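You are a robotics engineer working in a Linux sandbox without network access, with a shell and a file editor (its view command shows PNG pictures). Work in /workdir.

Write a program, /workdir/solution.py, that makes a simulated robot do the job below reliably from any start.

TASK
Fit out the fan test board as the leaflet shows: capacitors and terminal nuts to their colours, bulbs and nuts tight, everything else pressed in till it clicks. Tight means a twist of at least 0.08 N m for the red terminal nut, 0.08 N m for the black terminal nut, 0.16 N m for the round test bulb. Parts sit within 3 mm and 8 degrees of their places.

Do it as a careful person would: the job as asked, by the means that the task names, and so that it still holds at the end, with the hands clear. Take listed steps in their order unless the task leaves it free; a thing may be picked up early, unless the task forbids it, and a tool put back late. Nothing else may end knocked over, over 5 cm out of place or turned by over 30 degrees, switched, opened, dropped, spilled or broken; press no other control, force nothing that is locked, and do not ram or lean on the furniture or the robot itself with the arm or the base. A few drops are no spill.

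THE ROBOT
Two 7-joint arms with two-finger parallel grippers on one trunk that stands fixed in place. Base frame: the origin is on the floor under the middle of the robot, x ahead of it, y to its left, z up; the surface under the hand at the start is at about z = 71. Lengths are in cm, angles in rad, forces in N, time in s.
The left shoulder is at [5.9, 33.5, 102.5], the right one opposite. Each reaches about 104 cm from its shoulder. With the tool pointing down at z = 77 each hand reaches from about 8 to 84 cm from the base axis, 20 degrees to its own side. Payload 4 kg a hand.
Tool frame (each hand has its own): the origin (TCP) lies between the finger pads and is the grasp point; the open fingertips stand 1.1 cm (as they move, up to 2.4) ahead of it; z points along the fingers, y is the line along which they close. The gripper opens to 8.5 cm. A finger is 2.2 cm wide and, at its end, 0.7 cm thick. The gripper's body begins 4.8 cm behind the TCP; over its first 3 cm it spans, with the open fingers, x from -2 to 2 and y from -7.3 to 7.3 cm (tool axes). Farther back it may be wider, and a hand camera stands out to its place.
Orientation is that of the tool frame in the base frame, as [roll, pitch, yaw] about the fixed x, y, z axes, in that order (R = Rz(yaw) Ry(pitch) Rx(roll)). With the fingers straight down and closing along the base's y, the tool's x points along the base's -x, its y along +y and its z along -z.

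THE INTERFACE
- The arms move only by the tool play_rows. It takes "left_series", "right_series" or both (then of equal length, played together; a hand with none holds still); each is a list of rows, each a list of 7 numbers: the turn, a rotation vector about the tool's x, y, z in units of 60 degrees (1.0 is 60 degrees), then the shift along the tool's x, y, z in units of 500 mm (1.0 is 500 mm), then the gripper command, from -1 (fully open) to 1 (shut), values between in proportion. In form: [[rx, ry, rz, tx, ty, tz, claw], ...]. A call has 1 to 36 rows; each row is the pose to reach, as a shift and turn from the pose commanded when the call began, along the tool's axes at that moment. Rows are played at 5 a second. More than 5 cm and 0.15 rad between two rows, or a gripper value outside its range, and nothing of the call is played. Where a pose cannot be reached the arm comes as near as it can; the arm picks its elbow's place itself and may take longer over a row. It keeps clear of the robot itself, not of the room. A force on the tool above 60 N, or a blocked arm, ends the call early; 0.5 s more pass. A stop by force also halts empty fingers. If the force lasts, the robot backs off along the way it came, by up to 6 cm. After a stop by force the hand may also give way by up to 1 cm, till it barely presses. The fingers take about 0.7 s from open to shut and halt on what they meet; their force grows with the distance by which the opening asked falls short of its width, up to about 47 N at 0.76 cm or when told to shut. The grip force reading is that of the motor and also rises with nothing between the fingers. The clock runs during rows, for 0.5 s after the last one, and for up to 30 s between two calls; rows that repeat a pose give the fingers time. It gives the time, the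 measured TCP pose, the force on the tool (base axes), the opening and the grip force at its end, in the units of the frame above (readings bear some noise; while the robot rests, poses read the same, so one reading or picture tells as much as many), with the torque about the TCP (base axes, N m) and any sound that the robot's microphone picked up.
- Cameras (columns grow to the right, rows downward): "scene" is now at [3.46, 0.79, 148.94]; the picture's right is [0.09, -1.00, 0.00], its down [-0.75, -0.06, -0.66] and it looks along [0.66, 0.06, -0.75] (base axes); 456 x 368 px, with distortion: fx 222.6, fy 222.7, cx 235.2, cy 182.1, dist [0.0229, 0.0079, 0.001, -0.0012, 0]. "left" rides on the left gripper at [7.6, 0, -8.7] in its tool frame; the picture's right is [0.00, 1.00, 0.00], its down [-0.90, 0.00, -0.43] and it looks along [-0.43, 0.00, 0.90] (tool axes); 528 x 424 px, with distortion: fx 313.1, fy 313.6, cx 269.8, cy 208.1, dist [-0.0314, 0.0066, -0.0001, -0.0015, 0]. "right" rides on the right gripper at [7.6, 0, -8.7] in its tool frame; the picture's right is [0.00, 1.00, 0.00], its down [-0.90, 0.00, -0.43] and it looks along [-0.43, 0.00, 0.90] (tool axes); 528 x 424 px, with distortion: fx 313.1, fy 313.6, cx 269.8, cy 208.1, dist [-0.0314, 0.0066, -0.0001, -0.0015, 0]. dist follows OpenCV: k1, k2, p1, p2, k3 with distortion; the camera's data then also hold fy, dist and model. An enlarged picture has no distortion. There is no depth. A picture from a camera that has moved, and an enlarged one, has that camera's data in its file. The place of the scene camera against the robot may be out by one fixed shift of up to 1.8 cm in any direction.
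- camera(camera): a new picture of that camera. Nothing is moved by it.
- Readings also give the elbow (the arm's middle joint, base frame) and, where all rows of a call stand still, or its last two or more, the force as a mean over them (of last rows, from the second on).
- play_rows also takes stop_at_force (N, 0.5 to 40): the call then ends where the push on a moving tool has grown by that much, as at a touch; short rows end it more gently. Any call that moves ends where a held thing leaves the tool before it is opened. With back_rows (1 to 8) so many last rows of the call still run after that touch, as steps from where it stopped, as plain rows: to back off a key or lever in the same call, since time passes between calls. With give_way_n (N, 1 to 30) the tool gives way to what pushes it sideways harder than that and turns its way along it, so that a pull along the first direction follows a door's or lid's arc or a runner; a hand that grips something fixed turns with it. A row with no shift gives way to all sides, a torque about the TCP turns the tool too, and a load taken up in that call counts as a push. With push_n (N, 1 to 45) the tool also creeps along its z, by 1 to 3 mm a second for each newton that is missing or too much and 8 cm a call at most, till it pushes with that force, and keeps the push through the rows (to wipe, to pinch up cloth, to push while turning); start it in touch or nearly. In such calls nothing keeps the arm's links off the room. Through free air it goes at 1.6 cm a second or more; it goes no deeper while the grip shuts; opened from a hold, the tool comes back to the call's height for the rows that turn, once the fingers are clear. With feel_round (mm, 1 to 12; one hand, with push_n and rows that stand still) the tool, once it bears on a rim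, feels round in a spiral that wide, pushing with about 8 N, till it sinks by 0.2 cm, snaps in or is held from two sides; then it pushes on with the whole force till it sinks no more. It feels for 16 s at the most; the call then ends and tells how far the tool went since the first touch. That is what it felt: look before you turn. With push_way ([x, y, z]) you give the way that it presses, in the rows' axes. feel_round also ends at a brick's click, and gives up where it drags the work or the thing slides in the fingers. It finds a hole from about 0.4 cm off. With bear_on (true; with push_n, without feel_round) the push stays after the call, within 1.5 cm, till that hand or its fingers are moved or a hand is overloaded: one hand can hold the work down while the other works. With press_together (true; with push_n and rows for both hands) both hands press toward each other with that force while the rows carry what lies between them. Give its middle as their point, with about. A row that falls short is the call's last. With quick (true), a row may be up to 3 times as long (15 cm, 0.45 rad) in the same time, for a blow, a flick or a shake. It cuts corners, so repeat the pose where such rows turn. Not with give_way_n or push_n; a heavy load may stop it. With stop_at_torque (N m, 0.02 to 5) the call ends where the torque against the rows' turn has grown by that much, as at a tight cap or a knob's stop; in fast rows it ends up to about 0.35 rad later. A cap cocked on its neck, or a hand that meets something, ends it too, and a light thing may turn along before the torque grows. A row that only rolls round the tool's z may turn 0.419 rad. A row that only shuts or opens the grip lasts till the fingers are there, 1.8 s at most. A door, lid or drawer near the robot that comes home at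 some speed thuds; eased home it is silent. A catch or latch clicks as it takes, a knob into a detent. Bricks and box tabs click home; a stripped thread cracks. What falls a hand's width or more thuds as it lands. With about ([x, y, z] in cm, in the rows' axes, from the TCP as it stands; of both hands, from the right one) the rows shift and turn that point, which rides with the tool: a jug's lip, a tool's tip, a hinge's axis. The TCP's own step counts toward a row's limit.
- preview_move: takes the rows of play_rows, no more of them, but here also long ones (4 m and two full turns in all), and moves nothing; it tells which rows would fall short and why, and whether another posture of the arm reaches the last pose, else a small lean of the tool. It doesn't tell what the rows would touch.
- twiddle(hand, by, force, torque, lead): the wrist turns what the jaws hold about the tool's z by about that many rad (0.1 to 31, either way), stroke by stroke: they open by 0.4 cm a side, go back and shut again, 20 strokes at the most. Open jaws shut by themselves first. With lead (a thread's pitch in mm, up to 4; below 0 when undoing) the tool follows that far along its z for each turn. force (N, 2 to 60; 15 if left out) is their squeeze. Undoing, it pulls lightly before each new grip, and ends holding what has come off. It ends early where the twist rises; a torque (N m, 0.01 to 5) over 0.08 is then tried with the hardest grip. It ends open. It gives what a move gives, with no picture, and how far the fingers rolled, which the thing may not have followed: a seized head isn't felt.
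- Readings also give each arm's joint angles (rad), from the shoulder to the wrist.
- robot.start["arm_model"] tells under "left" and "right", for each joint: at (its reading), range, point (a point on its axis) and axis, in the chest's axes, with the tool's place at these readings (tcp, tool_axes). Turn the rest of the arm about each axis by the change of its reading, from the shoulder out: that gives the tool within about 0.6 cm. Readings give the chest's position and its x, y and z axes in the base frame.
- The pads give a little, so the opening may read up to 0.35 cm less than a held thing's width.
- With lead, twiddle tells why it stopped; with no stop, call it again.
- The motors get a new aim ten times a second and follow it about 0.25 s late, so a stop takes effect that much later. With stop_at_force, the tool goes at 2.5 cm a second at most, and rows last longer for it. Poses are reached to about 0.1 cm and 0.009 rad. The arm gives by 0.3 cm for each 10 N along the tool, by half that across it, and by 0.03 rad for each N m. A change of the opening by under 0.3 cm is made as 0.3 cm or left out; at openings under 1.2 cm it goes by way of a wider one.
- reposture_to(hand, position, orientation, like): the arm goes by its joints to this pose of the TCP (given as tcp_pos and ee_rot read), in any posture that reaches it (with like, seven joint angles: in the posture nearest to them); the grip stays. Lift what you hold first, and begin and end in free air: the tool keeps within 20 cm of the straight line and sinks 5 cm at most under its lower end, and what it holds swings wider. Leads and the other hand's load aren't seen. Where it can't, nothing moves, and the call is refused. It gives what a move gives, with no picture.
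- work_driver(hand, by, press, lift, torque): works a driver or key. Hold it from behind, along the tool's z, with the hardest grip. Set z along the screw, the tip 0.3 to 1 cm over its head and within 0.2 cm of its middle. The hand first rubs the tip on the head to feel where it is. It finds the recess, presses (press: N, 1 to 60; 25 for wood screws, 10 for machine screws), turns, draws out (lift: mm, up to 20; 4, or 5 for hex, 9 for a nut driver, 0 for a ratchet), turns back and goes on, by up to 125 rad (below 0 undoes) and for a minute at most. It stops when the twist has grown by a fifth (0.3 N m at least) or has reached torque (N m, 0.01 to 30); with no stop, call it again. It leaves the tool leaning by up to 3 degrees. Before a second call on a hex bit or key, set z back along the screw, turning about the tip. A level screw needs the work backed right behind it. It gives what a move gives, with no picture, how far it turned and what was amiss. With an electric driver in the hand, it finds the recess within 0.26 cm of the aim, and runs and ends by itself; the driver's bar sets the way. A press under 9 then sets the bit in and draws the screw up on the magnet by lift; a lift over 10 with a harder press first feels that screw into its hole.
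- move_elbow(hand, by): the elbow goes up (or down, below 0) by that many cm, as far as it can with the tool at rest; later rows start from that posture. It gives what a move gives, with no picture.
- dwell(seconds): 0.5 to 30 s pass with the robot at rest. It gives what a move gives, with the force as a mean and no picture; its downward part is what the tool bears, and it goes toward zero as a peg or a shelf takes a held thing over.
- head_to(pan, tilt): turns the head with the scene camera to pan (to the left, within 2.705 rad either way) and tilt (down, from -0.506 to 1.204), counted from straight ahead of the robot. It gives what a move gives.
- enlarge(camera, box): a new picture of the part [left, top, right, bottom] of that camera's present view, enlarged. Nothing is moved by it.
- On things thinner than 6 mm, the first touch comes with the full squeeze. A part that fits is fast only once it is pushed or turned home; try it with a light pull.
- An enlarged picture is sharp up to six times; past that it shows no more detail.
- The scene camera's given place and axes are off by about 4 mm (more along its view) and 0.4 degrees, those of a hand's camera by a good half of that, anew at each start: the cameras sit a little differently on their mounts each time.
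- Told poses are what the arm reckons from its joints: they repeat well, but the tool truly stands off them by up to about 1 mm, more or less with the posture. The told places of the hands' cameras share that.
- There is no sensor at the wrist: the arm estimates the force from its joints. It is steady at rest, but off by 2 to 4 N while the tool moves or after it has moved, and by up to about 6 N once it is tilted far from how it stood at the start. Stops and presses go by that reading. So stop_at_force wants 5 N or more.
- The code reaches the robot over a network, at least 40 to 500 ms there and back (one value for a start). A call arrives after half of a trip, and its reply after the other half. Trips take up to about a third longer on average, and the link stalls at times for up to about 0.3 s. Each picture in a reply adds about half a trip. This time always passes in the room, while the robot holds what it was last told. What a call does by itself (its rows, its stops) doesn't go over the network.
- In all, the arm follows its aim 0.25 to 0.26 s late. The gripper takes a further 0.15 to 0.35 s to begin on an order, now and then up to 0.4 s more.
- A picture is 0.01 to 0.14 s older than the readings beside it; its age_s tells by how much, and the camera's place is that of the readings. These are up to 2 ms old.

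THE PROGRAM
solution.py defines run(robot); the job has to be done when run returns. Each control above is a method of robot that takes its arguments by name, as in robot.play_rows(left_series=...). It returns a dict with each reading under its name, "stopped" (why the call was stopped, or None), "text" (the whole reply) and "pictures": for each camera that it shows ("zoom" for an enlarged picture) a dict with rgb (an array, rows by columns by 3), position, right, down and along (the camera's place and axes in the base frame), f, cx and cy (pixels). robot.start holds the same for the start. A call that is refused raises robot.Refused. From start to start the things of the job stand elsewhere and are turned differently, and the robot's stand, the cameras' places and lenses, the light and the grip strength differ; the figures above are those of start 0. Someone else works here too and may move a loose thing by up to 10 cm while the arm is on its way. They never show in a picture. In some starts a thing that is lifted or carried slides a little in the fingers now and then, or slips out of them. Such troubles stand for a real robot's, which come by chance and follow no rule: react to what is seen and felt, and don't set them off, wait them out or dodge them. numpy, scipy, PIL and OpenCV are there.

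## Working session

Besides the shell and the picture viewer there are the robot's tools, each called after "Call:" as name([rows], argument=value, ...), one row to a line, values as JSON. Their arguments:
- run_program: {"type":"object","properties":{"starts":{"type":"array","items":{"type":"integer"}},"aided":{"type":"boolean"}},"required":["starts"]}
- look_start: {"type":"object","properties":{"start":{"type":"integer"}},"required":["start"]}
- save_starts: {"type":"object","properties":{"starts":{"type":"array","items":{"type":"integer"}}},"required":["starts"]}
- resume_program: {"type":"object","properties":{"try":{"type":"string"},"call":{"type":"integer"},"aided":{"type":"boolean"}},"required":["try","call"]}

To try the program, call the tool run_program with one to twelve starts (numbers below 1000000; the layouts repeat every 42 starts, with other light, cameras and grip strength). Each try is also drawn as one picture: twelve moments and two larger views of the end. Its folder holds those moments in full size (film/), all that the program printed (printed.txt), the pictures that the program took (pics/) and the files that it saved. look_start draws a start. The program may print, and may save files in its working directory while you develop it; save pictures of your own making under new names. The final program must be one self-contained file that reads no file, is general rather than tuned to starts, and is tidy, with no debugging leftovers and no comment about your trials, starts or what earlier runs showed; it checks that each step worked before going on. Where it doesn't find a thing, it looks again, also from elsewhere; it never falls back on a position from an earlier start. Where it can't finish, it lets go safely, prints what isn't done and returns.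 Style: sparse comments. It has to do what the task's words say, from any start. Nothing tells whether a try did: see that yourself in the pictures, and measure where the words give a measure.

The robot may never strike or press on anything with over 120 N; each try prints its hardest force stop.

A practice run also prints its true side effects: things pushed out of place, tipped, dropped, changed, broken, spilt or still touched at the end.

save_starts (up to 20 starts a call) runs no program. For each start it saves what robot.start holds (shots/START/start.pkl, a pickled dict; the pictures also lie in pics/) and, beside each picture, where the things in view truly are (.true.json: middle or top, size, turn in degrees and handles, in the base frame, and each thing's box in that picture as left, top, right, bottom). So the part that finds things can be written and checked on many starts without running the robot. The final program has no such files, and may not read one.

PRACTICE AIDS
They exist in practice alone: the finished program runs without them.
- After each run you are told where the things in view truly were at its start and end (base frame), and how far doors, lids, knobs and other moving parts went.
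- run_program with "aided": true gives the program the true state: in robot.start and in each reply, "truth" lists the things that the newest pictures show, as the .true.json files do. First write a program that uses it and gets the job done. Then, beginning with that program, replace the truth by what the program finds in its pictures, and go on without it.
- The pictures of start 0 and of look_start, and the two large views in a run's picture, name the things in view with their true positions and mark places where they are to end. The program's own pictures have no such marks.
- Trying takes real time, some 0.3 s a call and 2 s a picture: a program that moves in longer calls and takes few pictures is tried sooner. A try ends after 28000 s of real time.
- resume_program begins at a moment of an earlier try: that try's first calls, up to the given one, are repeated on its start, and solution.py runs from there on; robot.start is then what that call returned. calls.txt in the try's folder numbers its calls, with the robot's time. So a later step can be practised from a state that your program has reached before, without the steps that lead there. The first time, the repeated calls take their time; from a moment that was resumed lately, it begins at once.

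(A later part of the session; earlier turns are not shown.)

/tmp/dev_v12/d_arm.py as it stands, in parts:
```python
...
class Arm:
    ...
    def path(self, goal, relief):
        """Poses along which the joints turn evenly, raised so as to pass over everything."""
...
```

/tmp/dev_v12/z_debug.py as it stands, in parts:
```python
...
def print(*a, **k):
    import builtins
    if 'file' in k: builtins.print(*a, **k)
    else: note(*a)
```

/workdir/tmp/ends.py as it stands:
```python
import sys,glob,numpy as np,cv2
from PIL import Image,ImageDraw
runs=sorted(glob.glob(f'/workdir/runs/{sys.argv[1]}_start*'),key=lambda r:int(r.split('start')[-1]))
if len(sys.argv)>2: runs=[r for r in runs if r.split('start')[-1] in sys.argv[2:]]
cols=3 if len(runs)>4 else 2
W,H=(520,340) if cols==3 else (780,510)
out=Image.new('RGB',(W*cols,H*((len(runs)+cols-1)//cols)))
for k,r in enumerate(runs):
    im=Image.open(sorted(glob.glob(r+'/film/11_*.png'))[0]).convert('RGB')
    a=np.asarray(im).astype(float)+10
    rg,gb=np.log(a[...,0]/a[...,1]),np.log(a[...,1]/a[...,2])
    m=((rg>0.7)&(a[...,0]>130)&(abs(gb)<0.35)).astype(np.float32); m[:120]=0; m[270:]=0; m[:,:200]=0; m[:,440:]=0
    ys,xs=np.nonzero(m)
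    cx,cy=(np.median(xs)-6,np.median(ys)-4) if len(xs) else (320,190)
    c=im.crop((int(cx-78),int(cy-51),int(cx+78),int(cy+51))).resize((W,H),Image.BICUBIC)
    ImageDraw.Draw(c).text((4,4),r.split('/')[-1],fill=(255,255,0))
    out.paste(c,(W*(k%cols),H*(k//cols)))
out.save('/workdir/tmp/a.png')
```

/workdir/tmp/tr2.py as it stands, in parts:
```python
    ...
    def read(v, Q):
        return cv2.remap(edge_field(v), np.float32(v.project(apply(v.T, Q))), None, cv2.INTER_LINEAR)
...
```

```bash
cd /workdir && cat > tmp/searches.py <<'E'
import sys, glob, os
from PIL import Image, ImageDraw
rows = []
for r in sorted(glob.glob(f'/workdir/runs/{sys.argv[1]}_start*')):
    t = {int(l.split()[0]): float(l.split()[1]) for l in open(r + '/calls.txt') if l.split()[0].isdigit()}
    fs = sorted(glob.glob(r + '/pics/*.png'), key=lambda f: int(os.path.basename(f).split('_')[0]))
    num = lambda f: int(os.path.basename(f).split('_')[0])
    last = -99
    for i, f in enumerate(fs):
        if 'zoom' not in f and num(f) > 60:
            if num(f) - last > 8:
                rows.append((r.split('start')[-1], [(g, t.get(num(g), -1)) for g in (fs[i - 2], fs[i - 1], fs[i + 1])]))
            last = num(f)
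W, H = 260, 208
out = Image.new('RGB', (W * 6 + 20, H * ((len(rows) + 1) // 2)))
for k, (s, pics) in enumerate(rows):
    for j, (g, tt) in enumerate(pics):
        im = Image.open(g).convert('RGB').resize((W, H))
        ImageDraw.Draw(im).text((3, 3), f'{s} t={tt:.0f} #{os.path.basename(g)[:-4]}', fill=(0, 255, 0))
        out.paste(im, ((k % 2) * (3 * W + 20) + j * W, (k // 2) * H))
out.save('/workdir/tmp/a.png'); print(len(rows))
E
python3 tmp/searches.py 037; sed -i 's/^    print(s, order, .*/    print(s, [(k, n, t[n]) for k, n in seq if k == 14][:4]) if s == 304 else None/' tmp/order.py && python3 tmp/order.py
```

```text
13
304 [(14, 188, 386.7), (14, 739, 1418.7), (14, 741, 1421.2), (14, 742, 1423.4)]
```

View /workdir/tmp/a.png

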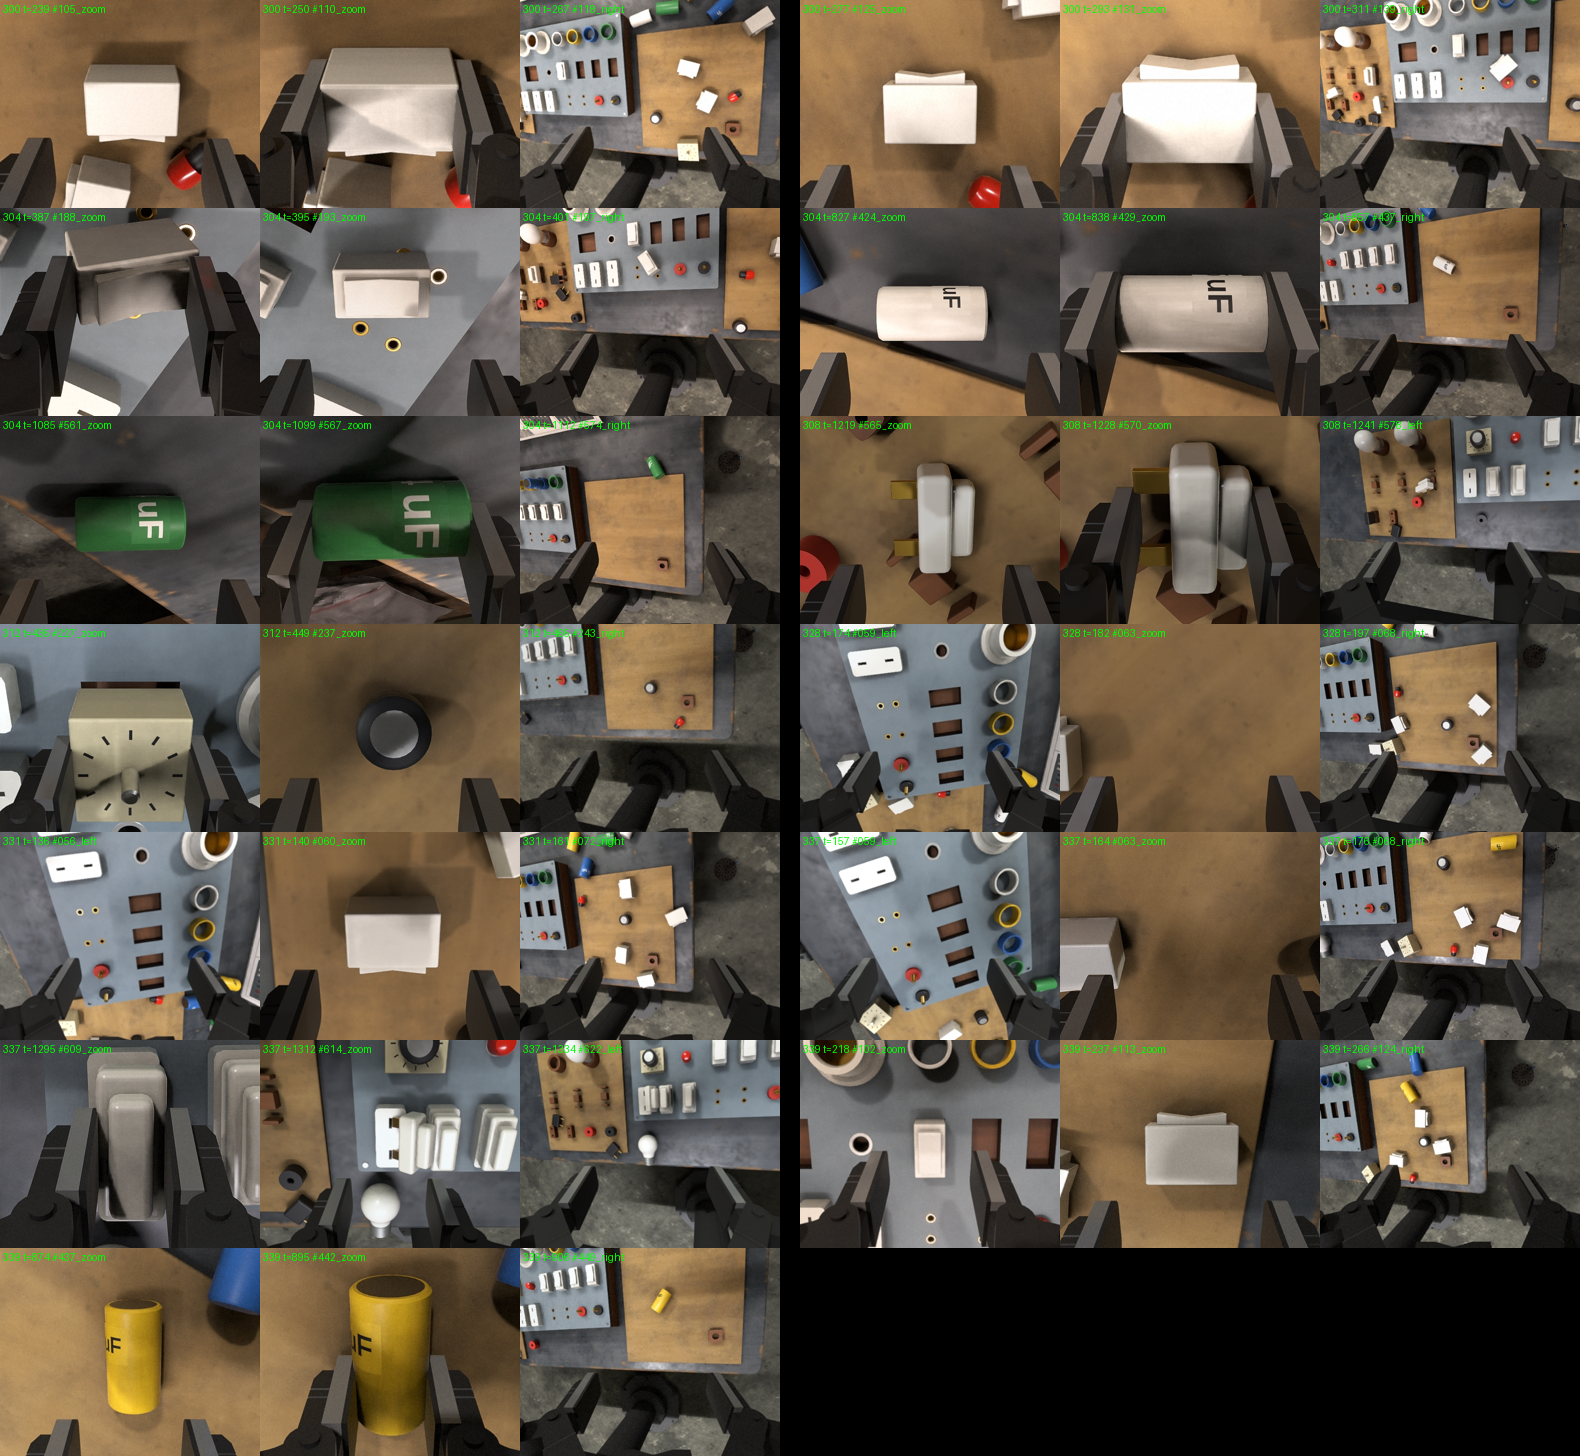

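```bash
cd /workdir && cat tmp/pp.py | head -20; python3 tmp/pp.py runs/037_start304 6 128-215; sed -n 128,200p runs/037_start304/calls.txt | awk '{printf "%s:%s:%s ", $1,$2,substr($4,1,4)}'
```

```text
import sys,glob,cv2,numpy as np
run,cols=sys.argv[1],int(sys.argv[2]); ims=[]
fs=sorted(glob.glob(f'/workdir/runs/{run}/pics/*.png'),key=lambda f:int(f.split('/')[-1].split('_')[0]))
for t in sys.argv[3:]:
    a,b=(t.split('-')*2)[:2]
    for f in fs:
        if int(a)<=int(f.split('/')[-1].split('_')[0])<=int(b):
            w=1600//cols if cols>3 else 528
            im=cv2.resize(cv2.imread(f),(w,int(w*424/528)),interpolation=cv2.INTER_AREA); cv2.putText(im,f.split('/')[-1][:-4],(3,14),0,0.5,(0,255,255)); ims.append(im)
while len(ims)%cols: ims.append(0*ims[0])
cv2.imwrite('/workdir/tmp/a.png',np.vstack([np.hstack(ims[k:k+cols]) for k in range(0,len(ims),cols)]))
128:283.7:play 129:286.8:play 130:289.1:play 131:291.3:play 132:291.5:enla 133:292.9:play 134:294.3:play 135:299.9:play 136:304.3:play 137:304.4:enla 138:306.8:play 139:308.9:play 140:311.2:play 141:313.4:play 142:315.7:play 143:317.9:play 144:320.2:play 145:322.4:play 146:323.4:play 147:325.0:play 148:329.6:play 149:329.7:enla 150:331.3:play 151:332.4:play 152:334.2:play 153:336.0:play 154:337.5:play 155:338.9:play 156:340.2:play 157:340.4:enla 158:346.1:play 159:346.3:enla 160:348.5:play 161:349.7:play 162:351.2:play 163:353.5:play 164:353.7:enla 165:357.6:play 166:357.7:came 167:359.9:play 168:360.1:came 169:361.8:play 170:362.0:came 171:363.9:play 172:364.0:came 173:372.5:play 174:372.7:enla 175:374.2:play 176:375.3:play 177:377.1:play 178:378.4:play 179:378.5:enla 180:380.3:play 181:382.5:play 182:382.6:enla 183:382.9:enla 184:384.5:play 185:384.6:enla 186:384.9:enla 187:385.9:play 188:386.7:play 189:389.4:play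 190:391.6:play 191:393.9:play 192:394.0:enla 193:395.4:play 194:396.9:play 195:398.6:play 196:398.8:enla 197:401.3:play 198:403.4:play 199:405.6:play 200:407.9:play Traceback (most recent call last):
  File "/workdir/tmp/pp.py", line 11, in <module>
    cv2.imwrite('/workdir/tmp/a.png',np.vstack([np.hstack(ims[k:k+cols]) for k in range(0,len(ims),cols)]))
                                     ~~~~~~~~~^^^^^^^^^^^^^^^^^^^^^^^^^^^^^^^^^^^^^^^^^^^^^^^^^^^^^^^^^^^^
    return _nx.concatenate(arrs, 0, dtype=dtype, casting=casting)
           ~~~~~~~~~~~~~~~^^^^^^^^^^^^^^^^^^^^^^^^^^^^^^^^^^^^^^^
ValueError: need at least one array to concatenate
```

```bash
cd /workdir && python3 tmp/pp.py 037_start304 6 118-222
```

```text
(no output)
```

View /workdir/tmp/a.png

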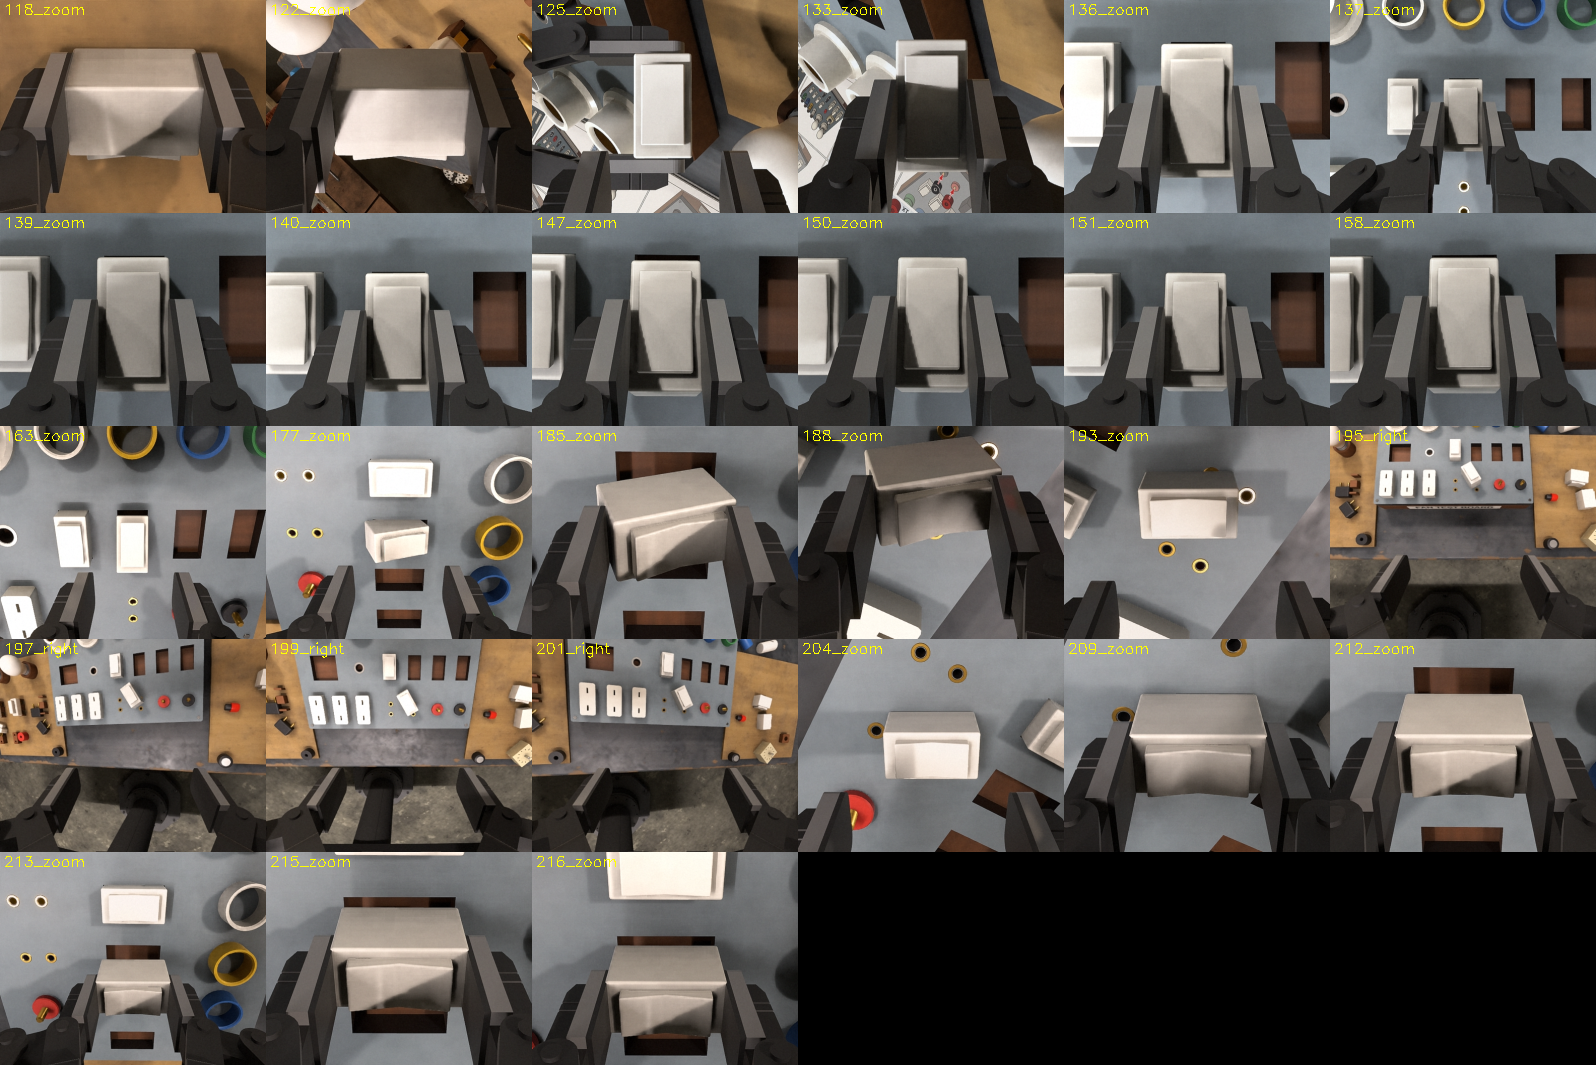

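Call:
run_program(starts=[420,422,424,425,427,428,431,432,433,435,436])

```text
start 420: the program ran to its end; ended at 1914 s after 954 calls; force stops 0; side effects: none; picture: runs/038_start420/film.png
truly, at the start (base frame, cm): fan test board middle [60.5, -1.0, 74.7], turned -90.0 degrees; white rocker module middle [56.9, -20.5, 72.9], turned 101.0 degrees; white rocker module middle [56.2, -28.4, 73.3], turned -90.0 degrees; white rocker module middle [54.4, -33.0, 72.9], turned 37.0 degrees; white rocker module middle [69.1, -45.0, 72.6], turned -49.0 degrees; cream regulator module middle [50.0, -25.8, 73.7], turned -30.0 degrees; black regulator knob middle [43.7, -17.8, 72.3], turned -19.0 degrees; red neon lens middle [41.9, -38.0, 72.6], turned -53.0 degrees; white test capacitor middle [76.2, -34.0, 72.2], turned -2.0 degrees; yellow test capacitor middle [69.1, -23.0, 72.6], turned -26.0 degrees; blue test capacitor middle [74.8, -25.1, 72.2], turned -158.0 degrees; green test capacitor middle [78.7, -32.9, 72.2], turned 176.0 degrees; porcelain fuse carrier middle [44.9, 14.5, 72.0], turned -101.0 degrees; porcelain fuse carrier middle [54.7, 29.5, 73.7], turned -90.0 degrees; porcelain fuse carrier middle [54.7, 21.5, 73.7], turned -90.0 degrees; black shorting link middle [49.9, 38.7, 72.5], turned 153.0 degrees
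truly, at the end (base frame, cm): fan test board middle [60.5, -1.0, 74.7], turned -90.0 degrees; white rocker module middle [60.5, -5.7, 76.0], turned -90.0 degrees; white rocker module middle [60.5, -1.4, 76.0], turned -90.0 degrees; white rocker module middle [60.5, -10.0, 76.0], turned 90.0 degrees; white rocker module middle [60.5, -14.3, 76.0], turned -90.0 degrees; cream regulator module middle [60.5, 10.2, 76.3], turned -90.0 degrees; black regulator knob middle [60.5, 10.2, 78.0], turned 174.0 degrees; red neon lens middle [60.5, 4.0, 75.9], turned 4.0 degrees; white test capacitor middle [67.7, -1.4, 77.9], turned -138.0 degrees; yellow test capacitor middle [67.7, -5.7, 77.9], turned 1.0 degrees; blue test capacitor middle [67.7, -10.0, 77.9], turned -112.0 degrees; green test capacitor middle [67.7, -14.3, 77.9], turned 118.0 degrees; porcelain fuse carrier middle [53.4, 12.0, 77.7], turned 90.0 degrees; porcelain fuse carrier middle [53.4, 7.8, 77.7], turned 90.0 degrees; porcelain fuse carrier middle [53.4, 3.6, 77.7], turned 90.0 degrees; black shorting link middle [53.3, -5.7, 76.3], turned 90.0 degrees

start 422: the program ran to its end; ended at 1781 s after 837 calls; force stops 0; side effects: none; picture: runs/038_start422/film.png
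truly, at the start (base frame, cm): fan test board middle [55.5, 9.0, 74.7], turned -90.0 degrees; white rocker module middle [51.2, -12.2, 73.3], turned -90.0 degrees; white rocker module middle [51.2, -18.4, 73.3], turned -90.0 degrees; white rocker module middle [51.4, -29.1, 72.9], turned -67.0 degrees; white rocker module middle [35.2, -19.5, 72.8], turned -180.0 degrees; cream regulator module middle [37.1, -4.3, 72.9], turned 154.0 degrees; black regulator knob middle [40.7, -18.7, 72.7], turned -146.0 degrees; red neon lens middle [38.6, -28.0, 72.6], turned -87.0 degrees; white test capacitor middle [61.0, -10.7, 73.0], turned -62.0 degrees; yellow test capacitor middle [69.2, -14.8, 72.2], turned -18.0 degrees; blue test capacitor middle [65.4, -30.7, 72.2], turned 68.0 degrees; green test capacitor middle [59.7, -23.3, 73.0], turned 17.0 degrees; porcelain fuse carrier middle [41.9, 47.3, 72.9], turned -65.0 degrees; porcelain fuse carrier middle [49.2, 39.7, 73.7], turned -89.0 degrees; porcelain fuse carrier middle [49.4, 31.7, 73.7], turned -89.0 degrees; black shorting link middle [40.6, 24.3, 71.7], turned 125.0 degrees
truly, at the end (base frame, cm): fan test board middle [55.5, 9.0, 74.7], turned -90.0 degrees; white rocker module middle [55.5, 8.6, 76.0], turned -90.0 degrees; white rocker module middle [55.4, 4.3, 76.0], turned 90.0 degrees; white rocker module middle [55.4, 0.0, 76.0], turned 90.0 degrees; white rocker module middle [55.4, -4.2, 76.0], turned -91.0 degrees; cream regulator module middle [55.5, 20.2, 76.3], turned -90.0 degrees; black regulator knob middle [55.5, 20.2, 78.0], turned 47.0 degrees; red neon lens middle [55.5, 14.0, 75.9], turned -80.0 degrees; white test capacitor middle [62.7, 8.6, 78.0], turned -80.0 degrees; yellow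 test capacitor middle [62.6, 4.3, 77.9], turned -45.0 degrees; blue test capacitor middle [62.6, 0.0, 77.9], turned 29.0 degrees; green test capacitor middle [62.6, -4.3, 77.9], turned 91.0 degrees; porcelain fuse carrier middle [48.4, 22.1, 77.7], turned -90.0 degrees; porcelain fuse carrier middle [48.3, 17.9, 77.7], turned -90.0 degrees; porcelain fuse carrier middle [48.3, 13.7, 77.7], turned -90.0 degrees; black shorting link middle [48.2, 4.4, 76.3], turned -90.0 degrees

start 424: the program ran to its end; ended at 1997 s after 1016 calls; force stops 0; side effects: none; picture: runs/038_start424/film.png
truly, at the start (base frame, cm): fan test board middle [70.5, -1.0, 74.7], turned -90.0 degrees; white rocker module middle [60.3, -37.9, 72.9], turned 140.0 degrees; white rocker module middle [54.8, -12.8, 72.1], turned 136.0 degrees; white rocker module middle [56.6, -28.1, 72.9], turned 106.0 degrees; white rocker module middle [76.3, -42.0, 72.9], turned -25.0 degrees; cream regulator module middle [53.6, -21.4, 73.7], turned 59.0 degrees; black regulator knob middle [51.7, -37.0, 72.7], turned 75.0 degrees; red neon lens middle [51.5, -30.8, 72.6], turned 80.0 degrees; white test capacitor middle [84.5, -20.9, 72.2], turned -51.0 degrees; yellow test capacitor middle [82.5, -25.7, 72.2], turned -126.0 degrees; blue test capacitor middle [80.8, -35.4, 72.2], turned 174.0 degrees; green test capacitor middle [85.1, -29.7, 72.2], turned 48.0 degrees; porcelain fuse carrier middle [64.7, 37.5, 73.7], turned -90.0 degrees; porcelain fuse carrier middle [64.7, 29.5, 73.7], turned -90.0 degrees; porcelain fuse carrier middle [57.2, 19.5, 72.8], turned -128.0 degrees; black shorting link middle [56.2, 39.0, 73.6], turned -90.0 degrees
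truly, at the end (base frame, cm): fan test board middle [70.5, -1.0, 74.7], turned -90.0 degrees; white rocker module middle [70.5, -10.0, 76.0], turned -90.0 degrees; white rocker module middle [70.5, -5.7, 76.0], turned 90.0 degrees; white rocker module middle [70.5, -14.3, 76.0], turned 90.0 degrees; white rocker module middle [70.5, -1.4, 76.0], turned -90.0 degrees; cream regulator module middle [70.5, 10.2, 76.3], turned 90.0 degrees; black regulator knob middle [70.5, 10.2, 78.0], turned 75.0 degrees; red neon lens middle [70.5, 4.0, 75.9], turned -3.0 degrees; white test capacitor middle [77.7, -1.4, 77.9], turned -61.0 degrees; yellow test capacitor middle [77.7, -5.7, 77.9], turned -131.0 degrees; blue test capacitor middle [77.7, -10.0, 77.9], turned -151.0 degrees; green test capacitor middle [77.7, -14.3, 77.9], turned -105.0 degrees; porcelain fuse carrier middle [63.3, 7.8, 77.7], turned 90.0 degrees; porcelain fuse carrier middle [63.3, 3.6, 77.7], turned 90.0 degrees; porcelain fuse carrier middle [63.3, 12.0, 77.6], turned 90.0 degrees; black shorting link middle [63.3, -1.4, 76.3], turned -90.0 degrees

start 425: the program ran to its end; ended at 2029 s after 1058 calls; force stops 0; side effects: none; picture: runs/038_start425/film.png
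truly, at the start (base frame, cm): fan test board middle [65.5, 9.0, 74.7], turned -90.0 degrees; white rocker module middle [53.6, -11.1, 72.9], turned -133.0 degrees; white rocker module middle [50.9, -18.3, 72.9], turned 144.0 degrees; white rocker module middle [60.4, -10.0, 72.9], turned 81.0 degrees; white rocker module middle [47.0, -34.0, 72.9], turned -127.0 degrees; cream regulator module middle [46.7, -8.1, 73.6], turned -145.0 degrees; black regulator knob middle [48.9, -1.4, 71.9], turned -17.0 degrees; red neon lens middle [58.7, -27.2, 72.6], turned 71.0 degrees; white test capacitor middle [81.7, -12.5, 72.2], turned -37.0 degrees; yellow test capacitor middle [78.2, -12.9, 72.2], turned 160.0 degrees; blue test capacitor middle [69.1, -24.5, 73.0], turned 56.0 degrees; green test capacitor middle [75.7, -25.1, 72.2], turned -159.0 degrees; porcelain fuse carrier middle [56.3, 49.2, 73.0], turned 87.0 degrees; porcelain fuse carrier middle [56.1, 40.1, 72.9], turned 147.0 degrees; porcelain fuse carrier middle [48.0, 21.4, 72.0], turned 106.0 degrees; black shorting link middle [51.2, 49.0, 73.6], turned -90.0 degrees
truly, at the end (base frame, cm): fan test board middle [65.5, 8.9, 74.7], turned -90.0 degrees; white rocker module middle [65.5, 8.5, 76.0], turned 89.0 degrees; white rocker module middle [65.4, -0.1, 76.0], turned -91.0 degrees; white rocker module middle [65.4, 4.2, 76.0], turned -90.0 degrees; white rocker module middle [65.4, -4.4, 76.0], turned -90.0 degrees; cream regulator module middle [65.5, 20.1, 76.3], turned -90.0 degrees; black regulator knob middle [65.5, 20.1, 78.0], turned 103.0 degrees; red neon lens middle [65.5, 13.9, 75.9], turned 32.0 degrees; white test capacitor middle [72.7, 8.5, 77.9], turned -52.0 degrees; yellow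 test capacitor middle [72.6, 4.2, 77.9], turned -124.0 degrees; blue test capacitor middle [72.6, -0.1, 77.9], turned -147.0 degrees; green test capacitor middle [72.6, -4.4, 77.9], turned -153.0 degrees; porcelain fuse carrier middle [58.4, 22.0, 77.7], turned -90.0 degrees; porcelain fuse carrier middle [58.4, 17.8, 77.7], turned -90.0 degrees; porcelain fuse carrier middle [58.3, 13.6, 77.7], turned -90.0 degrees; black shorting link middle [58.3, 8.6, 76.3], turned 90.0 degrees

start 427: the program ran to its end; ended at 2031 s after 949 calls; force stops 0; side effects: none; picture: runs/038_start427/film.png
truly, at the start (base frame, cm): fan test board middle [55.5, -11.0, 74.7], turned -90.0 degrees; white rocker module middle [47.7, -30.6, 72.9], turned 174.0 degrees; white rocker module middle [55.2, -30.8, 72.9], turned 44.0 degrees; white rocker module middle [47.6, -49.0, 72.9], turned -74.0 degrees; white rocker module middle [40.4, -53.8, 72.9], turned -87.0 degrees; cream regulator module middle [43.6, -43.1, 73.7], turned -76.0 degrees; black regulator knob middle [37.1, -20.3, 71.9], turned -172.0 degrees; red neon lens middle [54.3, -36.5, 72.6], turned 110.0 degrees; white test capacitor middle [61.6, -40.4, 73.0], turned -154.0 degrees; yellow test capacitor middle [70.3, -35.4, 72.2], turned -1.0 degrees; blue test capacitor middle [71.1, -46.8, 72.2], turned -105.0 degrees; green test capacitor middle [58.2, -51.1, 73.0], turned -36.0 degrees; porcelain fuse carrier middle [44.1, 28.6, 72.9], turned -60.0 degrees; porcelain fuse carrier middle [43.3, 10.8, 72.8], turned -105.0 degrees; porcelain fuse carrier middle [50.4, 12.4, 73.7], turned -86.0 degrees; black shorting link middle [37.1, 17.7, 72.5], turned -154.0 degrees
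truly, at the end (base frame, cm): fan test board middle [55.4, -10.8, 74.7], turned -90.0 degrees; white rocker module middle [55.4, -19.8, 76.0], turned 90.0 degrees; white rocker module middle [55.4, -11.2, 76.0], turned -90.0 degrees; white rocker module middle [55.3, -24.1, 76.0], turned -90.0 degrees; white rocker module middle [55.4, -15.5, 76.0], turned 90.0 degrees; cream regulator module middle [55.5, 0.4, 76.3], turned -90.0 degrees; black regulator knob middle [55.5, 0.4, 78.0], turned -54.0 degrees; red neon lens middle [55.5, -5.8, 75.9], turned -60.0 degrees; white test capacitor middle [62.6, -11.3, 77.9], turned -10.0 degrees; yellow test capacitor middle [62.6, -15.6, 77.9], turned -45.0 degrees; blue test capacitor middle [62.6, -19.9, 77.9], turned 31.0 degrees; green test capacitor middle [62.5, -24.2, 77.9], turned -13.0 degrees; porcelain fuse carrier middle [48.3, 2.2, 77.6], turned 90.0 degrees; porcelain fuse carrier middle [48.3, -2.0, 77.7], turned -90.0 degrees; porcelain fuse carrier middle [48.3, -6.2, 77.7], turned 90.0 degrees; black shorting link middle [48.2, -11.2, 76.3], turned 90.0 degrees

start 428: the program ran to its end; ended at 1816 s after 873 calls; force stops 0; side effects: none; picture: runs/038_start428/film.png
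truly, at the start (base frame, cm): fan test board middle [55.5, -6.0, 74.7], turned -90.0 degrees; white rocker module middle [55.8, -41.1, 72.9], turned -102.0 degrees; white rocker module middle [48.9, -36.8, 72.9], turned -48.0 degrees; white rocker module middle [46.2, -42.5, 72.9], turned 3.0 degrees; white rocker module middle [54.3, -47.8, 72.9], turned -122.0 degrees; cream regulator module middle [37.9, -32.0, 73.7], turned -40.0 degrees; black regulator knob middle [39.0, -44.6, 72.7], turned -58.0 degrees; red neon lens middle [57.1, -28.7, 72.6], turned -85.0 degrees; white test capacitor middle [65.4, -29.1, 72.2], turned 119.0 degrees; yellow test capacitor middle [70.0, -29.6, 72.2], turned -53.0 degrees; blue test capacitor middle [60.4, -35.0, 73.0], turned 95.0 degrees; green test capacitor middle [68.3, -36.8, 72.2], turned -158.0 degrees; porcelain fuse carrier middle [51.5, 33.0, 73.7], turned -92.0 degrees; porcelain fuse carrier middle [51.2, 25.0, 73.7], turned -92.0 degrees; porcelain fuse carrier middle [50.9, 17.1, 73.7], turned -92.0 degrees; black shorting link middle [40.0, 32.9, 72.5], turned -147.0 degrees
truly, at the end (base frame, cm): fan test board middle [55.3, -5.9, 74.7], turned -90.0 degrees; white rocker module middle [55.3, -6.3, 76.0], turned -90.0 degrees; white rocker module middle [55.3, -10.6, 76.0], turned -90.0 degrees; white rocker module middle [55.3, -14.9, 76.0], turned -90.0 degrees; white rocker module middle [55.3, -19.2, 76.0], turned -91.0 degrees; cream regulator module middle [55.4, 5.3, 76.3], turned 90.0 degrees; black regulator knob middle [55.4, 5.3, 78.0], turned 2.0 degrees; red neon lens middle [55.4, -0.9, 75.9], turned 2.0 degrees; white test capacitor middle [62.5, -6.4, 77.9], turned 76.0 degrees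; yellow test capacitor middle [62.5, -10.6, 78.0], turned -166.0 degrees; blue test capacitor middle [62.5, -15.0, 77.9], turned 11.0 degrees; green test capacitor middle [62.4, -19.3, 77.9], turned -46.0 degrees; porcelain fuse carrier middle [48.2, 2.9, 77.7], turned -90.0 degrees; porcelain fuse carrier middle [48.3, 7.1, 77.6], turned -90.0 degrees; porcelain fuse carrier middle [48.2, -1.3, 77.7], turned -90.0 degrees; black shorting link middle [48.1, -10.6, 76.3], turned 90.0 degrees

start 431: the program ran to its end; ended at 2594 s after 1306 calls; force stops 0; side effects: none; picture: runs/038_start431/film.png
truly, at the start (base frame, cm): fan test board middle [55.5, -1.0, 74.7], turned -90.0 degrees; white rocker module middle [36.6, -34.0, 72.9], turned 150.0 degrees; white rocker module middle [49.9, -30.7, 72.9], turned 9.0 degrees; white rocker module middle [43.8, -35.4, 72.9], turned -78.0 degrees; white rocker module middle [40.0, -43.5, 72.9], turned -94.0 degrees; cream regulator module middle [40.6, -23.8, 73.7], turned 81.0 degrees; black regulator knob middle [49.9, -36.3, 72.7], turned 100.0 degrees; red neon lens middle [54.6, -30.7, 72.6], turned 47.0 degrees; white test capacitor middle [61.8, -35.2, 73.0], turned 30.0 degrees; yellow test capacitor middle [59.2, -22.2, 74.1], turned -90.0 degrees; blue test capacitor middle [70.8, -29.6, 72.2], turned -48.0 degrees; green test capacitor middle [69.8, -33.9, 72.2], turned -53.0 degrees; porcelain fuse carrier middle [44.0, 36.7, 72.8], turned 91.0 degrees; porcelain fuse carrier middle [50.6, 30.4, 73.7], turned -88.0 degrees; porcelain fuse carrier middle [50.9, 22.4, 73.7], turned -88.0 degrees; black shorting link middle [38.0, 12.2, 71.7], turned 68.0 degrees
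truly, at the end (base frame, cm): fan test board middle [55.5, -1.0, 74.7], turned -90.0 degrees; white rocker module middle [55.6, -14.3, 76.0], turned -90.0 degrees; white rocker module middle [55.6, -5.7, 76.0], turned 90.0 degrees; white rocker module middle [55.5, -1.4, 76.0], turned 90.0 degrees; white rocker module middle [55.6, -10.0, 76.0], turned -89.0 degrees; cream regulator module middle [55.5, 10.2, 76.3], turned -90.0 degrees; black regulator knob middle [55.5, 10.2, 78.0], turned 116.0 degrees; red neon lens middle [55.5, 4.0, 75.9], turned 154.0 degrees; white test capacitor middle [62.7, -1.4, 77.9], turned -27.0 degrees; yellow test capacitor middle [62.8, -5.7, 78.0], turned 75.0 degrees; blue test capacitor middle [62.8, -10.0, 77.9], turned 87.0 degrees; green test capacitor middle [62.8, -14.3, 77.9], turned -57.0 degrees; porcelain fuse carrier middle [48.4, 12.0, 77.7], turned 90.0 degrees; porcelain fuse carrier middle [48.4, 3.6, 77.7], turned -90.0 degrees; porcelain fuse carrier middle [48.4, 7.8, 77.7], turned 90.0 degrees; black shorting link middle [48.3, -1.4, 76.3], turned 91.0 degrees

start 432: the program ran to its end; ended at 2217 s after 1052 calls; force stops 0; side effects: none; picture: runs/038_start432/film.png
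truly, at the start (base frame, cm): fan test board middle [70.5, 9.0, 74.7], turned -90.0 degrees; white rocker module middle [53.6, -25.8, 72.9], turned -78.0 degrees; white rocker module middle [67.0, -15.2, 72.9], turned -61.0 degrees; white rocker module middle [63.9, -25.5, 72.9], turned -54.0 degrees; white rocker module middle [69.3, -35.9, 72.6], turned -103.0 degrees; cream regulator module middle [60.5, -18.6, 73.7], turned 98.0 degrees; black regulator knob middle [53.6, -2.1, 71.9], turned 49.0 degrees; red neon lens middle [61.3, -10.6, 72.6], turned 13.0 degrees; white test capacitor middle [74.8, -22.8, 73.0], turned -127.0 degrees; yellow test capacitor middle [72.4, -18.4, 73.0], turned 177.0 degrees; blue test capacitor middle [85.2, -16.8, 72.2], turned 62.0 degrees; green test capacitor middle [76.6, -28.9, 73.0], turned -153.0 degrees; porcelain fuse carrier middle [64.7, 47.5, 73.7], turned -90.0 degrees; porcelain fuse carrier middle [59.8, 43.7, 72.9], turned -36.0 degrees; porcelain fuse carrier middle [64.7, 31.5, 73.7], turned -90.0 degrees; black shorting link middle [60.2, 49.3, 72.5], turned -10.0 degrees
truly, at the end (base frame, cm): fan test board middle [70.4, 9.0, 74.7], turned -90.0 degrees; white rocker module middle [70.4, 4.3, 76.0], turned -91.0 degrees; white rocker module middle [70.4, 0.0, 76.0], turned -90.0 degrees; white rocker module middle [70.4, 8.6, 76.0], turned -90.0 degrees; white rocker module middle [70.4, -4.3, 76.0], turned -90.0 degrees; cream regulator module middle [70.5, 20.2, 76.3], turned 90.0 degrees; black regulator knob middle [70.5, 20.2, 78.0], turned 42.0 degrees; red neon lens middle [70.5, 14.0, 75.9], turned 86.0 degrees; white test capacitor middle [77.6, 8.6, 77.9], turned 81.0 degrees; yellow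 test capacitor middle [77.6, 4.3, 78.0], turned -141.0 degrees; blue test capacitor middle [77.6, 0.0, 77.9], turned -106.0 degrees; green test capacitor middle [77.6, -4.3, 77.9], turned -139.0 degrees; porcelain fuse carrier middle [63.3, 17.9, 77.7], turned -90.0 degrees; porcelain fuse carrier middle [63.3, 22.1, 77.7], turned -90.0 degrees; porcelain fuse carrier middle [63.3, 13.7, 77.7], turned 90.0 degrees; black shorting link middle [63.2, 8.7, 76.3], turned 89.0 degrees

start 433: the program ran to its end; ended at 2417 s after 1131 calls; force stops 0; side effects: none; picture: runs/038_start433/film.png
truly, at the start (base frame, cm): fan test board middle [70.5, -1.0, 74.7], turned -90.0 degrees; white rocker module middle [68.2, -38.9, 72.9], turned -84.0 degrees; white rocker module middle [53.2, -10.3, 72.1], turned -177.0 degrees; white rocker module middle [71.8, -26.6, 72.9], turned 103.0 degrees; white rocker module middle [59.6, -42.0, 72.9], turned 164.0 degrees; cream regulator module middle [54.5, -20.8, 73.7], turned 134.0 degrees; black regulator knob middle [60.5, -29.5, 72.7], turned 33.0 degrees; red neon lens middle [67.2, -29.0, 72.6], turned 85.0 degrees; white test capacitor middle [72.5, -32.2, 73.0], turned -74.0 degrees; yellow test capacitor middle [80.5, -25.2, 72.2], turned 88.0 degrees; blue test capacitor middle [85.2, -20.7, 72.2], turned 7.0 degrees; green test capacitor middle [78.7, -20.8, 72.7], turned 32.0 degrees; porcelain fuse carrier middle [60.0, 39.1, 72.9], turned -43.0 degrees; porcelain fuse carrier middle [51.7, 39.6, 72.8], turned 177.0 degrees; porcelain fuse carrier middle [64.7, 21.5, 73.7], turned -90.0 degrees; black shorting link middle [54.9, 10.9, 71.7], turned -149.0 degrees
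truly, at the end (base frame, cm): fan test board middle [70.4, -1.0, 74.7], turned -90.0 degrees; white rocker module middle [70.4, -10.0, 76.0], turned 91.0 degrees; white rocker module middle [70.4, -5.7, 76.0], turned -90.0 degrees; white rocker module middle [70.5, -14.3, 76.0], turned 90.0 degrees; white rocker module middle [70.4, -1.4, 76.0], turned -90.0 degrees; cream regulator module middle [70.3, 10.2, 76.3], turned 90.0 degrees; black regulator knob middle [70.3, 10.2, 78.0], turned 46.0 degrees; red neon lens middle [70.4, 4.0, 75.9], turned -3.0 degrees; white test capacitor middle [77.6, -1.4, 77.9], turned 32.0 degrees; yellow test capacitor middle [77.6, -5.6, 78.0], turned -48.0 degrees; blue test capacitor middle [77.6, -10.0, 77.9], turned -54.0 degrees; green test capacitor middle [77.7, -14.3, 77.9], turned 15.0 degrees; porcelain fuse carrier middle [63.1, 12.0, 77.7], turned -90.0 degrees; porcelain fuse carrier middle [63.2, 7.8, 77.7], turned -90.0 degrees; porcelain fuse carrier middle [63.2, 3.6, 77.7], turned 90.0 degrees; black shorting link middle [63.2, -5.7, 76.3], turned -90.0 degrees

start 435: the program ran to its end; ended at 1989 s after 1026 calls; force stops 0; side effects: none; picture: runs/038_start435/film.png
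truly, at the start (base frame, cm): fan test board middle [70.5, -6.0, 74.7], turned -90.0 degrees; white rocker module middle [69.1, -26.4, 72.9], turned 103.0 degrees; white rocker module middle [68.0, -37.8, 72.9], turned -32.0 degrees; white rocker module middle [60.6, -44.2, 72.9], turned 79.0 degrees; white rocker module middle [61.8, -49.3, 72.9], turned -86.0 degrees; cream regulator module middle [52.8, -19.9, 72.9], turned -76.0 degrees; black regulator knob middle [55.7, -30.8, 72.7], turned 48.0 degrees; red neon lens middle [70.5, -31.5, 72.6], turned -132.0 degrees; white test capacitor middle [84.3, -39.9, 72.2], turned 20.0 degrees; yellow test capacitor middle [75.5, -37.7, 73.0], turned 102.0 degrees; blue test capacitor middle [74.2, -45.8, 74.1], turned -90.0 degrees; green test capacitor middle [80.5, -32.1, 72.2], turned -24.0 degrees; porcelain fuse carrier middle [60.8, 13.5, 72.8], turned -107.0 degrees; porcelain fuse carrier middle [64.5, 22.1, 72.8], turned -81.0 degrees; porcelain fuse carrier middle [54.8, 10.1, 72.5], turned -86.0 degrees; black shorting link middle [57.9, 34.2, 73.6], turned -86.0 degrees
truly, at the end (base frame, cm): fan test board middle [70.3, -5.9, 74.7], turned -90.0 degrees; white rocker module middle [70.2, -10.6, 76.0], turned 90.0 degrees; white rocker module middle [70.3, -6.3, 76.0], turned -90.0 degrees; white rocker module middle [70.2, -14.9, 76.0], turned -91.0 degrees; white rocker module middle [70.2, -19.2, 76.0], turned 90.0 degrees; cream regulator module middle [70.3, 5.3, 76.3], turned -90.0 degrees; black regulator knob middle [70.3, 5.3, 78.0], turned 18.0 degrees; red neon lens middle [70.3, -0.9, 75.9], turned -17.0 degrees; white test capacitor middle [77.5, -6.3, 77.9], turned -2.0 degrees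; yellow test capacitor middle [77.4, -10.6, 77.9], turned -71.0 degrees; blue test capacitor middle [77.4, -14.9, 77.9], turned -120.0 degrees; green test capacitor middle [77.4, -19.2, 77.9], turned -150.0 degrees; porcelain fuse carrier middle [63.1, 2.9, 77.7], turned -90.0 degrees; porcelain fuse carrier middle [63.1, -1.3, 77.6], turned 90.0 degrees; porcelain fuse carrier middle [63.1, 7.1, 77.7], turned 90.0 degrees; black shorting link middle [63.1, -6.3, 76.3], turned 90.0 degrees

start 436: the program ran to its end; ended at 1995 s after 1013 calls; force stops 0; side effects: none; picture: runs/038_start436/film.png
truly, at the start (base frame, cm): fan test board middle [65.5, -1.0, 74.7], turned -90.0 degrees; white rocker module middle [46.4, -28.7, 72.9], turned 164.0 degrees; white rocker module middle [66.5, -20.4, 72.9], turned 74.0 degrees; white rocker module middle [49.4, -10.5, 72.1], turned 86.0 degrees; white rocker module middle [46.3, -40.3, 72.9], turned 136.0 degrees; cream regulator module middle [48.0, -16.6, 73.3], turned -108.0 degrees; black regulator knob middle [50.7, -34.3, 72.7], turned -116.0 degrees; red neon lens middle [56.9, -22.1, 72.6], turned 9.0 degrees; white test capacitor middle [67.4, -38.3, 73.0], turned 108.0 degrees; yellow test capacitor middle [82.9, -32.4, 72.2], turned -55.0 degrees; blue test capacitor middle [74.8, -34.4, 72.6], turned -46.0 degrees; green test capacitor middle [80.5, -21.5, 72.2], turned -26.0 degrees; porcelain fuse carrier middle [54.8, 37.3, 72.8], turned -14.0 degrees; porcelain fuse carrier middle [48.8, 32.1, 72.8], turned -97.0 degrees; porcelain fuse carrier middle [57.1, 27.9, 73.0], turned 76.0 degrees; black shorting link middle [55.3, 32.5, 72.5], turned 41.0 degrees
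truly, at the end (base frame, cm): fan test board middle [65.5, -1.0, 74.7], turned -90.0 degrees; white rocker module middle [65.6, -10.0, 76.0], turned -89.0 degrees; white rocker module middle [65.6, -14.3, 76.0], turned 90.0 degrees; white rocker module middle [65.5, -5.7, 76.0], turned -89.0 degrees; white rocker module middle [65.5, -1.4, 76.0], turned 91.0 degrees; cream regulator module middle [65.4, 10.2, 76.3], turned 91.0 degrees; black regulator knob middle [65.4, 10.2, 78.0], turned -160.0 degrees; red neon lens middle [65.5, 4.0, 75.9], turned -42.0 degrees; white test capacitor middle [72.7, -1.4, 77.9], turned 3.0 degrees; yellow test capacitor middle [72.7, -5.7, 77.9], turned -70.0 degrees; blue test capacitor middle [72.7, -10.0, 77.9], turned -131.0 degrees; green test capacitor middle [72.8, -14.3, 77.9], turned -59.0 degrees; porcelain fuse carrier middle [58.3, 11.9, 77.7], turned -90.0 degrees; porcelain fuse carrier middle [58.3, 3.5, 77.7], turned -90.0 degrees; porcelain fuse carrier middle [58.2, 7.7, 77.7], turned 90.0 degrees; black shorting link middle [58.3, -5.8, 76.3], turned 90.0 degrees
```

```bash
cd /workdir && for r in runs/038_*; do echo "$r: printed=[$(cat $r/printed.txt 2>/dev/null)] twiddles=$(grep -c twiddle $r/calls.txt) last_twiddle=$(grep twiddle $r/calls.txt | tail -1 | awk '{print $2}') end=$(tail -1 $r/calls.txt | awk '{print $2}')"; done
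python3 - <<'E'
import re
s=open('/workdir/tmp/order.py').read()
s=re.sub(r"B = \{.*\}", "RUN = sys.argv[1]; B = eval(sys.argv[2])", s)
s=s.replace("037_start","{RUN}_start")
s=re.sub(r"    print\(s, \[\(k, n, t.*", "    print(s, ' '.join(map(str, order)), '| searches', len(looks))", s)
open('/workdir/tmp/order.py','w').write(s)
E
python3 tmp/order.py 038 "{420:(60.5,-1,0),422:(55.5,9,0),424:(70.5,-1,0),425:(65.5,9,0),427:(55.45,-10.9,0),428:(55.4,-5.95,0),431:(55.5,-1,0),432:(70.45,9,0),433:(70.45,-1,0),435:(70.4,-5.95,0),436:(65.5,-1,0)}"; python3 tmp/searches.py 038 && cp tmp/a.png tmp/b.png; python3 tmp/ends.py 038; python3 -c "
from PIL import Image
for n in 'ab':
    im=Image.open(f'/workdir/tmp/{n}.png'); im.resize((int(im.width*.75),int(im.height*.75)),Image.LANCZOS).save(f'/workdir/tmp/{n}.png')"
```

```text
runs/038_start420: printed=[] twiddles=2 last_twiddle=1576.0 end=1914.4
runs/038_start422: printed=[] twiddles=2 last_twiddle=1448.5 end=1780.9
runs/038_start424: printed=[] twiddles=2 last_twiddle=1537.7 end=1996.7
runs/038_start425: printed=[] twiddles=2 last_twiddle=1667.9 end=2028.5
runs/038_start427: printed=[] twiddles=4 last_twiddle=1709.5 end=2031.0
runs/038_start428: printed=[] twiddles=2 last_twiddle=1488.5 end=1815.8
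runs/038_start431: printed=[] twiddles=2 last_twiddle=2226.8 end=2593.4
runs/038_start432: printed=[] twiddles=2 last_twiddle=1789.6 end=2217.3
runs/038_start433: printed=[] twiddles=2 last_twiddle=1830.4 end=2417.1
runs/038_start435: printed=[] twiddles=3 last_twiddle=1522.2 end=1988.8
runs/038_start436: printed=[] twiddles=2 last_twiddle=1641.6 end=1994.8
420 0 1 2 3 4 5 4 5 4 5 6 7 8 9 10 11 12 13 14 15 16 17 18 19 | searches 0
422 0 1 2 3 4 5 4 5 6 7 8 9 10 11 12 13 14 15 16 17 18 19 | searches 0
424 0 1 2 3 5 4 5 4 5 6 7 8 9 10 11 12 13 14 15 16 17 18 19 | searches 0
425 0 1 2 3 5 4 5 4 5 6 7 8 9 10 11 12 13 14 15 16 17 18 19 | searches 4
427 0 1 2 3 4 5 4 5 6 7 8 9 10 11 12 13 14 15 16 17 18 19 | searches 0
428 0 1 2 3 4 5 4 5 4 5 6 7 8 9 10 11 12 13 14 15 16 17 18 19 | searches 1
431 0 1 2 3 5 4 5 4 5 6 7 8 9 10 11 12 13 14 15 16 17 18 19 | searches 0
432 0 1 2 3 5 4 5 4 5 6 7 8 9 10 11 12 13 14 15 16 17 18 19 | searches 1
433 0 1 2 3 5 4 5 4 5 6 7 8 9 10 11 12 13 14 15 16 17 18 19 | searches 1
435 0 1 2 3 5 4 5 4 5 6 7 8 9 10 11 12 13 14 15 16 17 18 19 | searches 1
436 0 1 2 3 4 5 4 5 6 7 8 9 10 11 12 13 14 15 16 17 18 19 | searches 1
9
```

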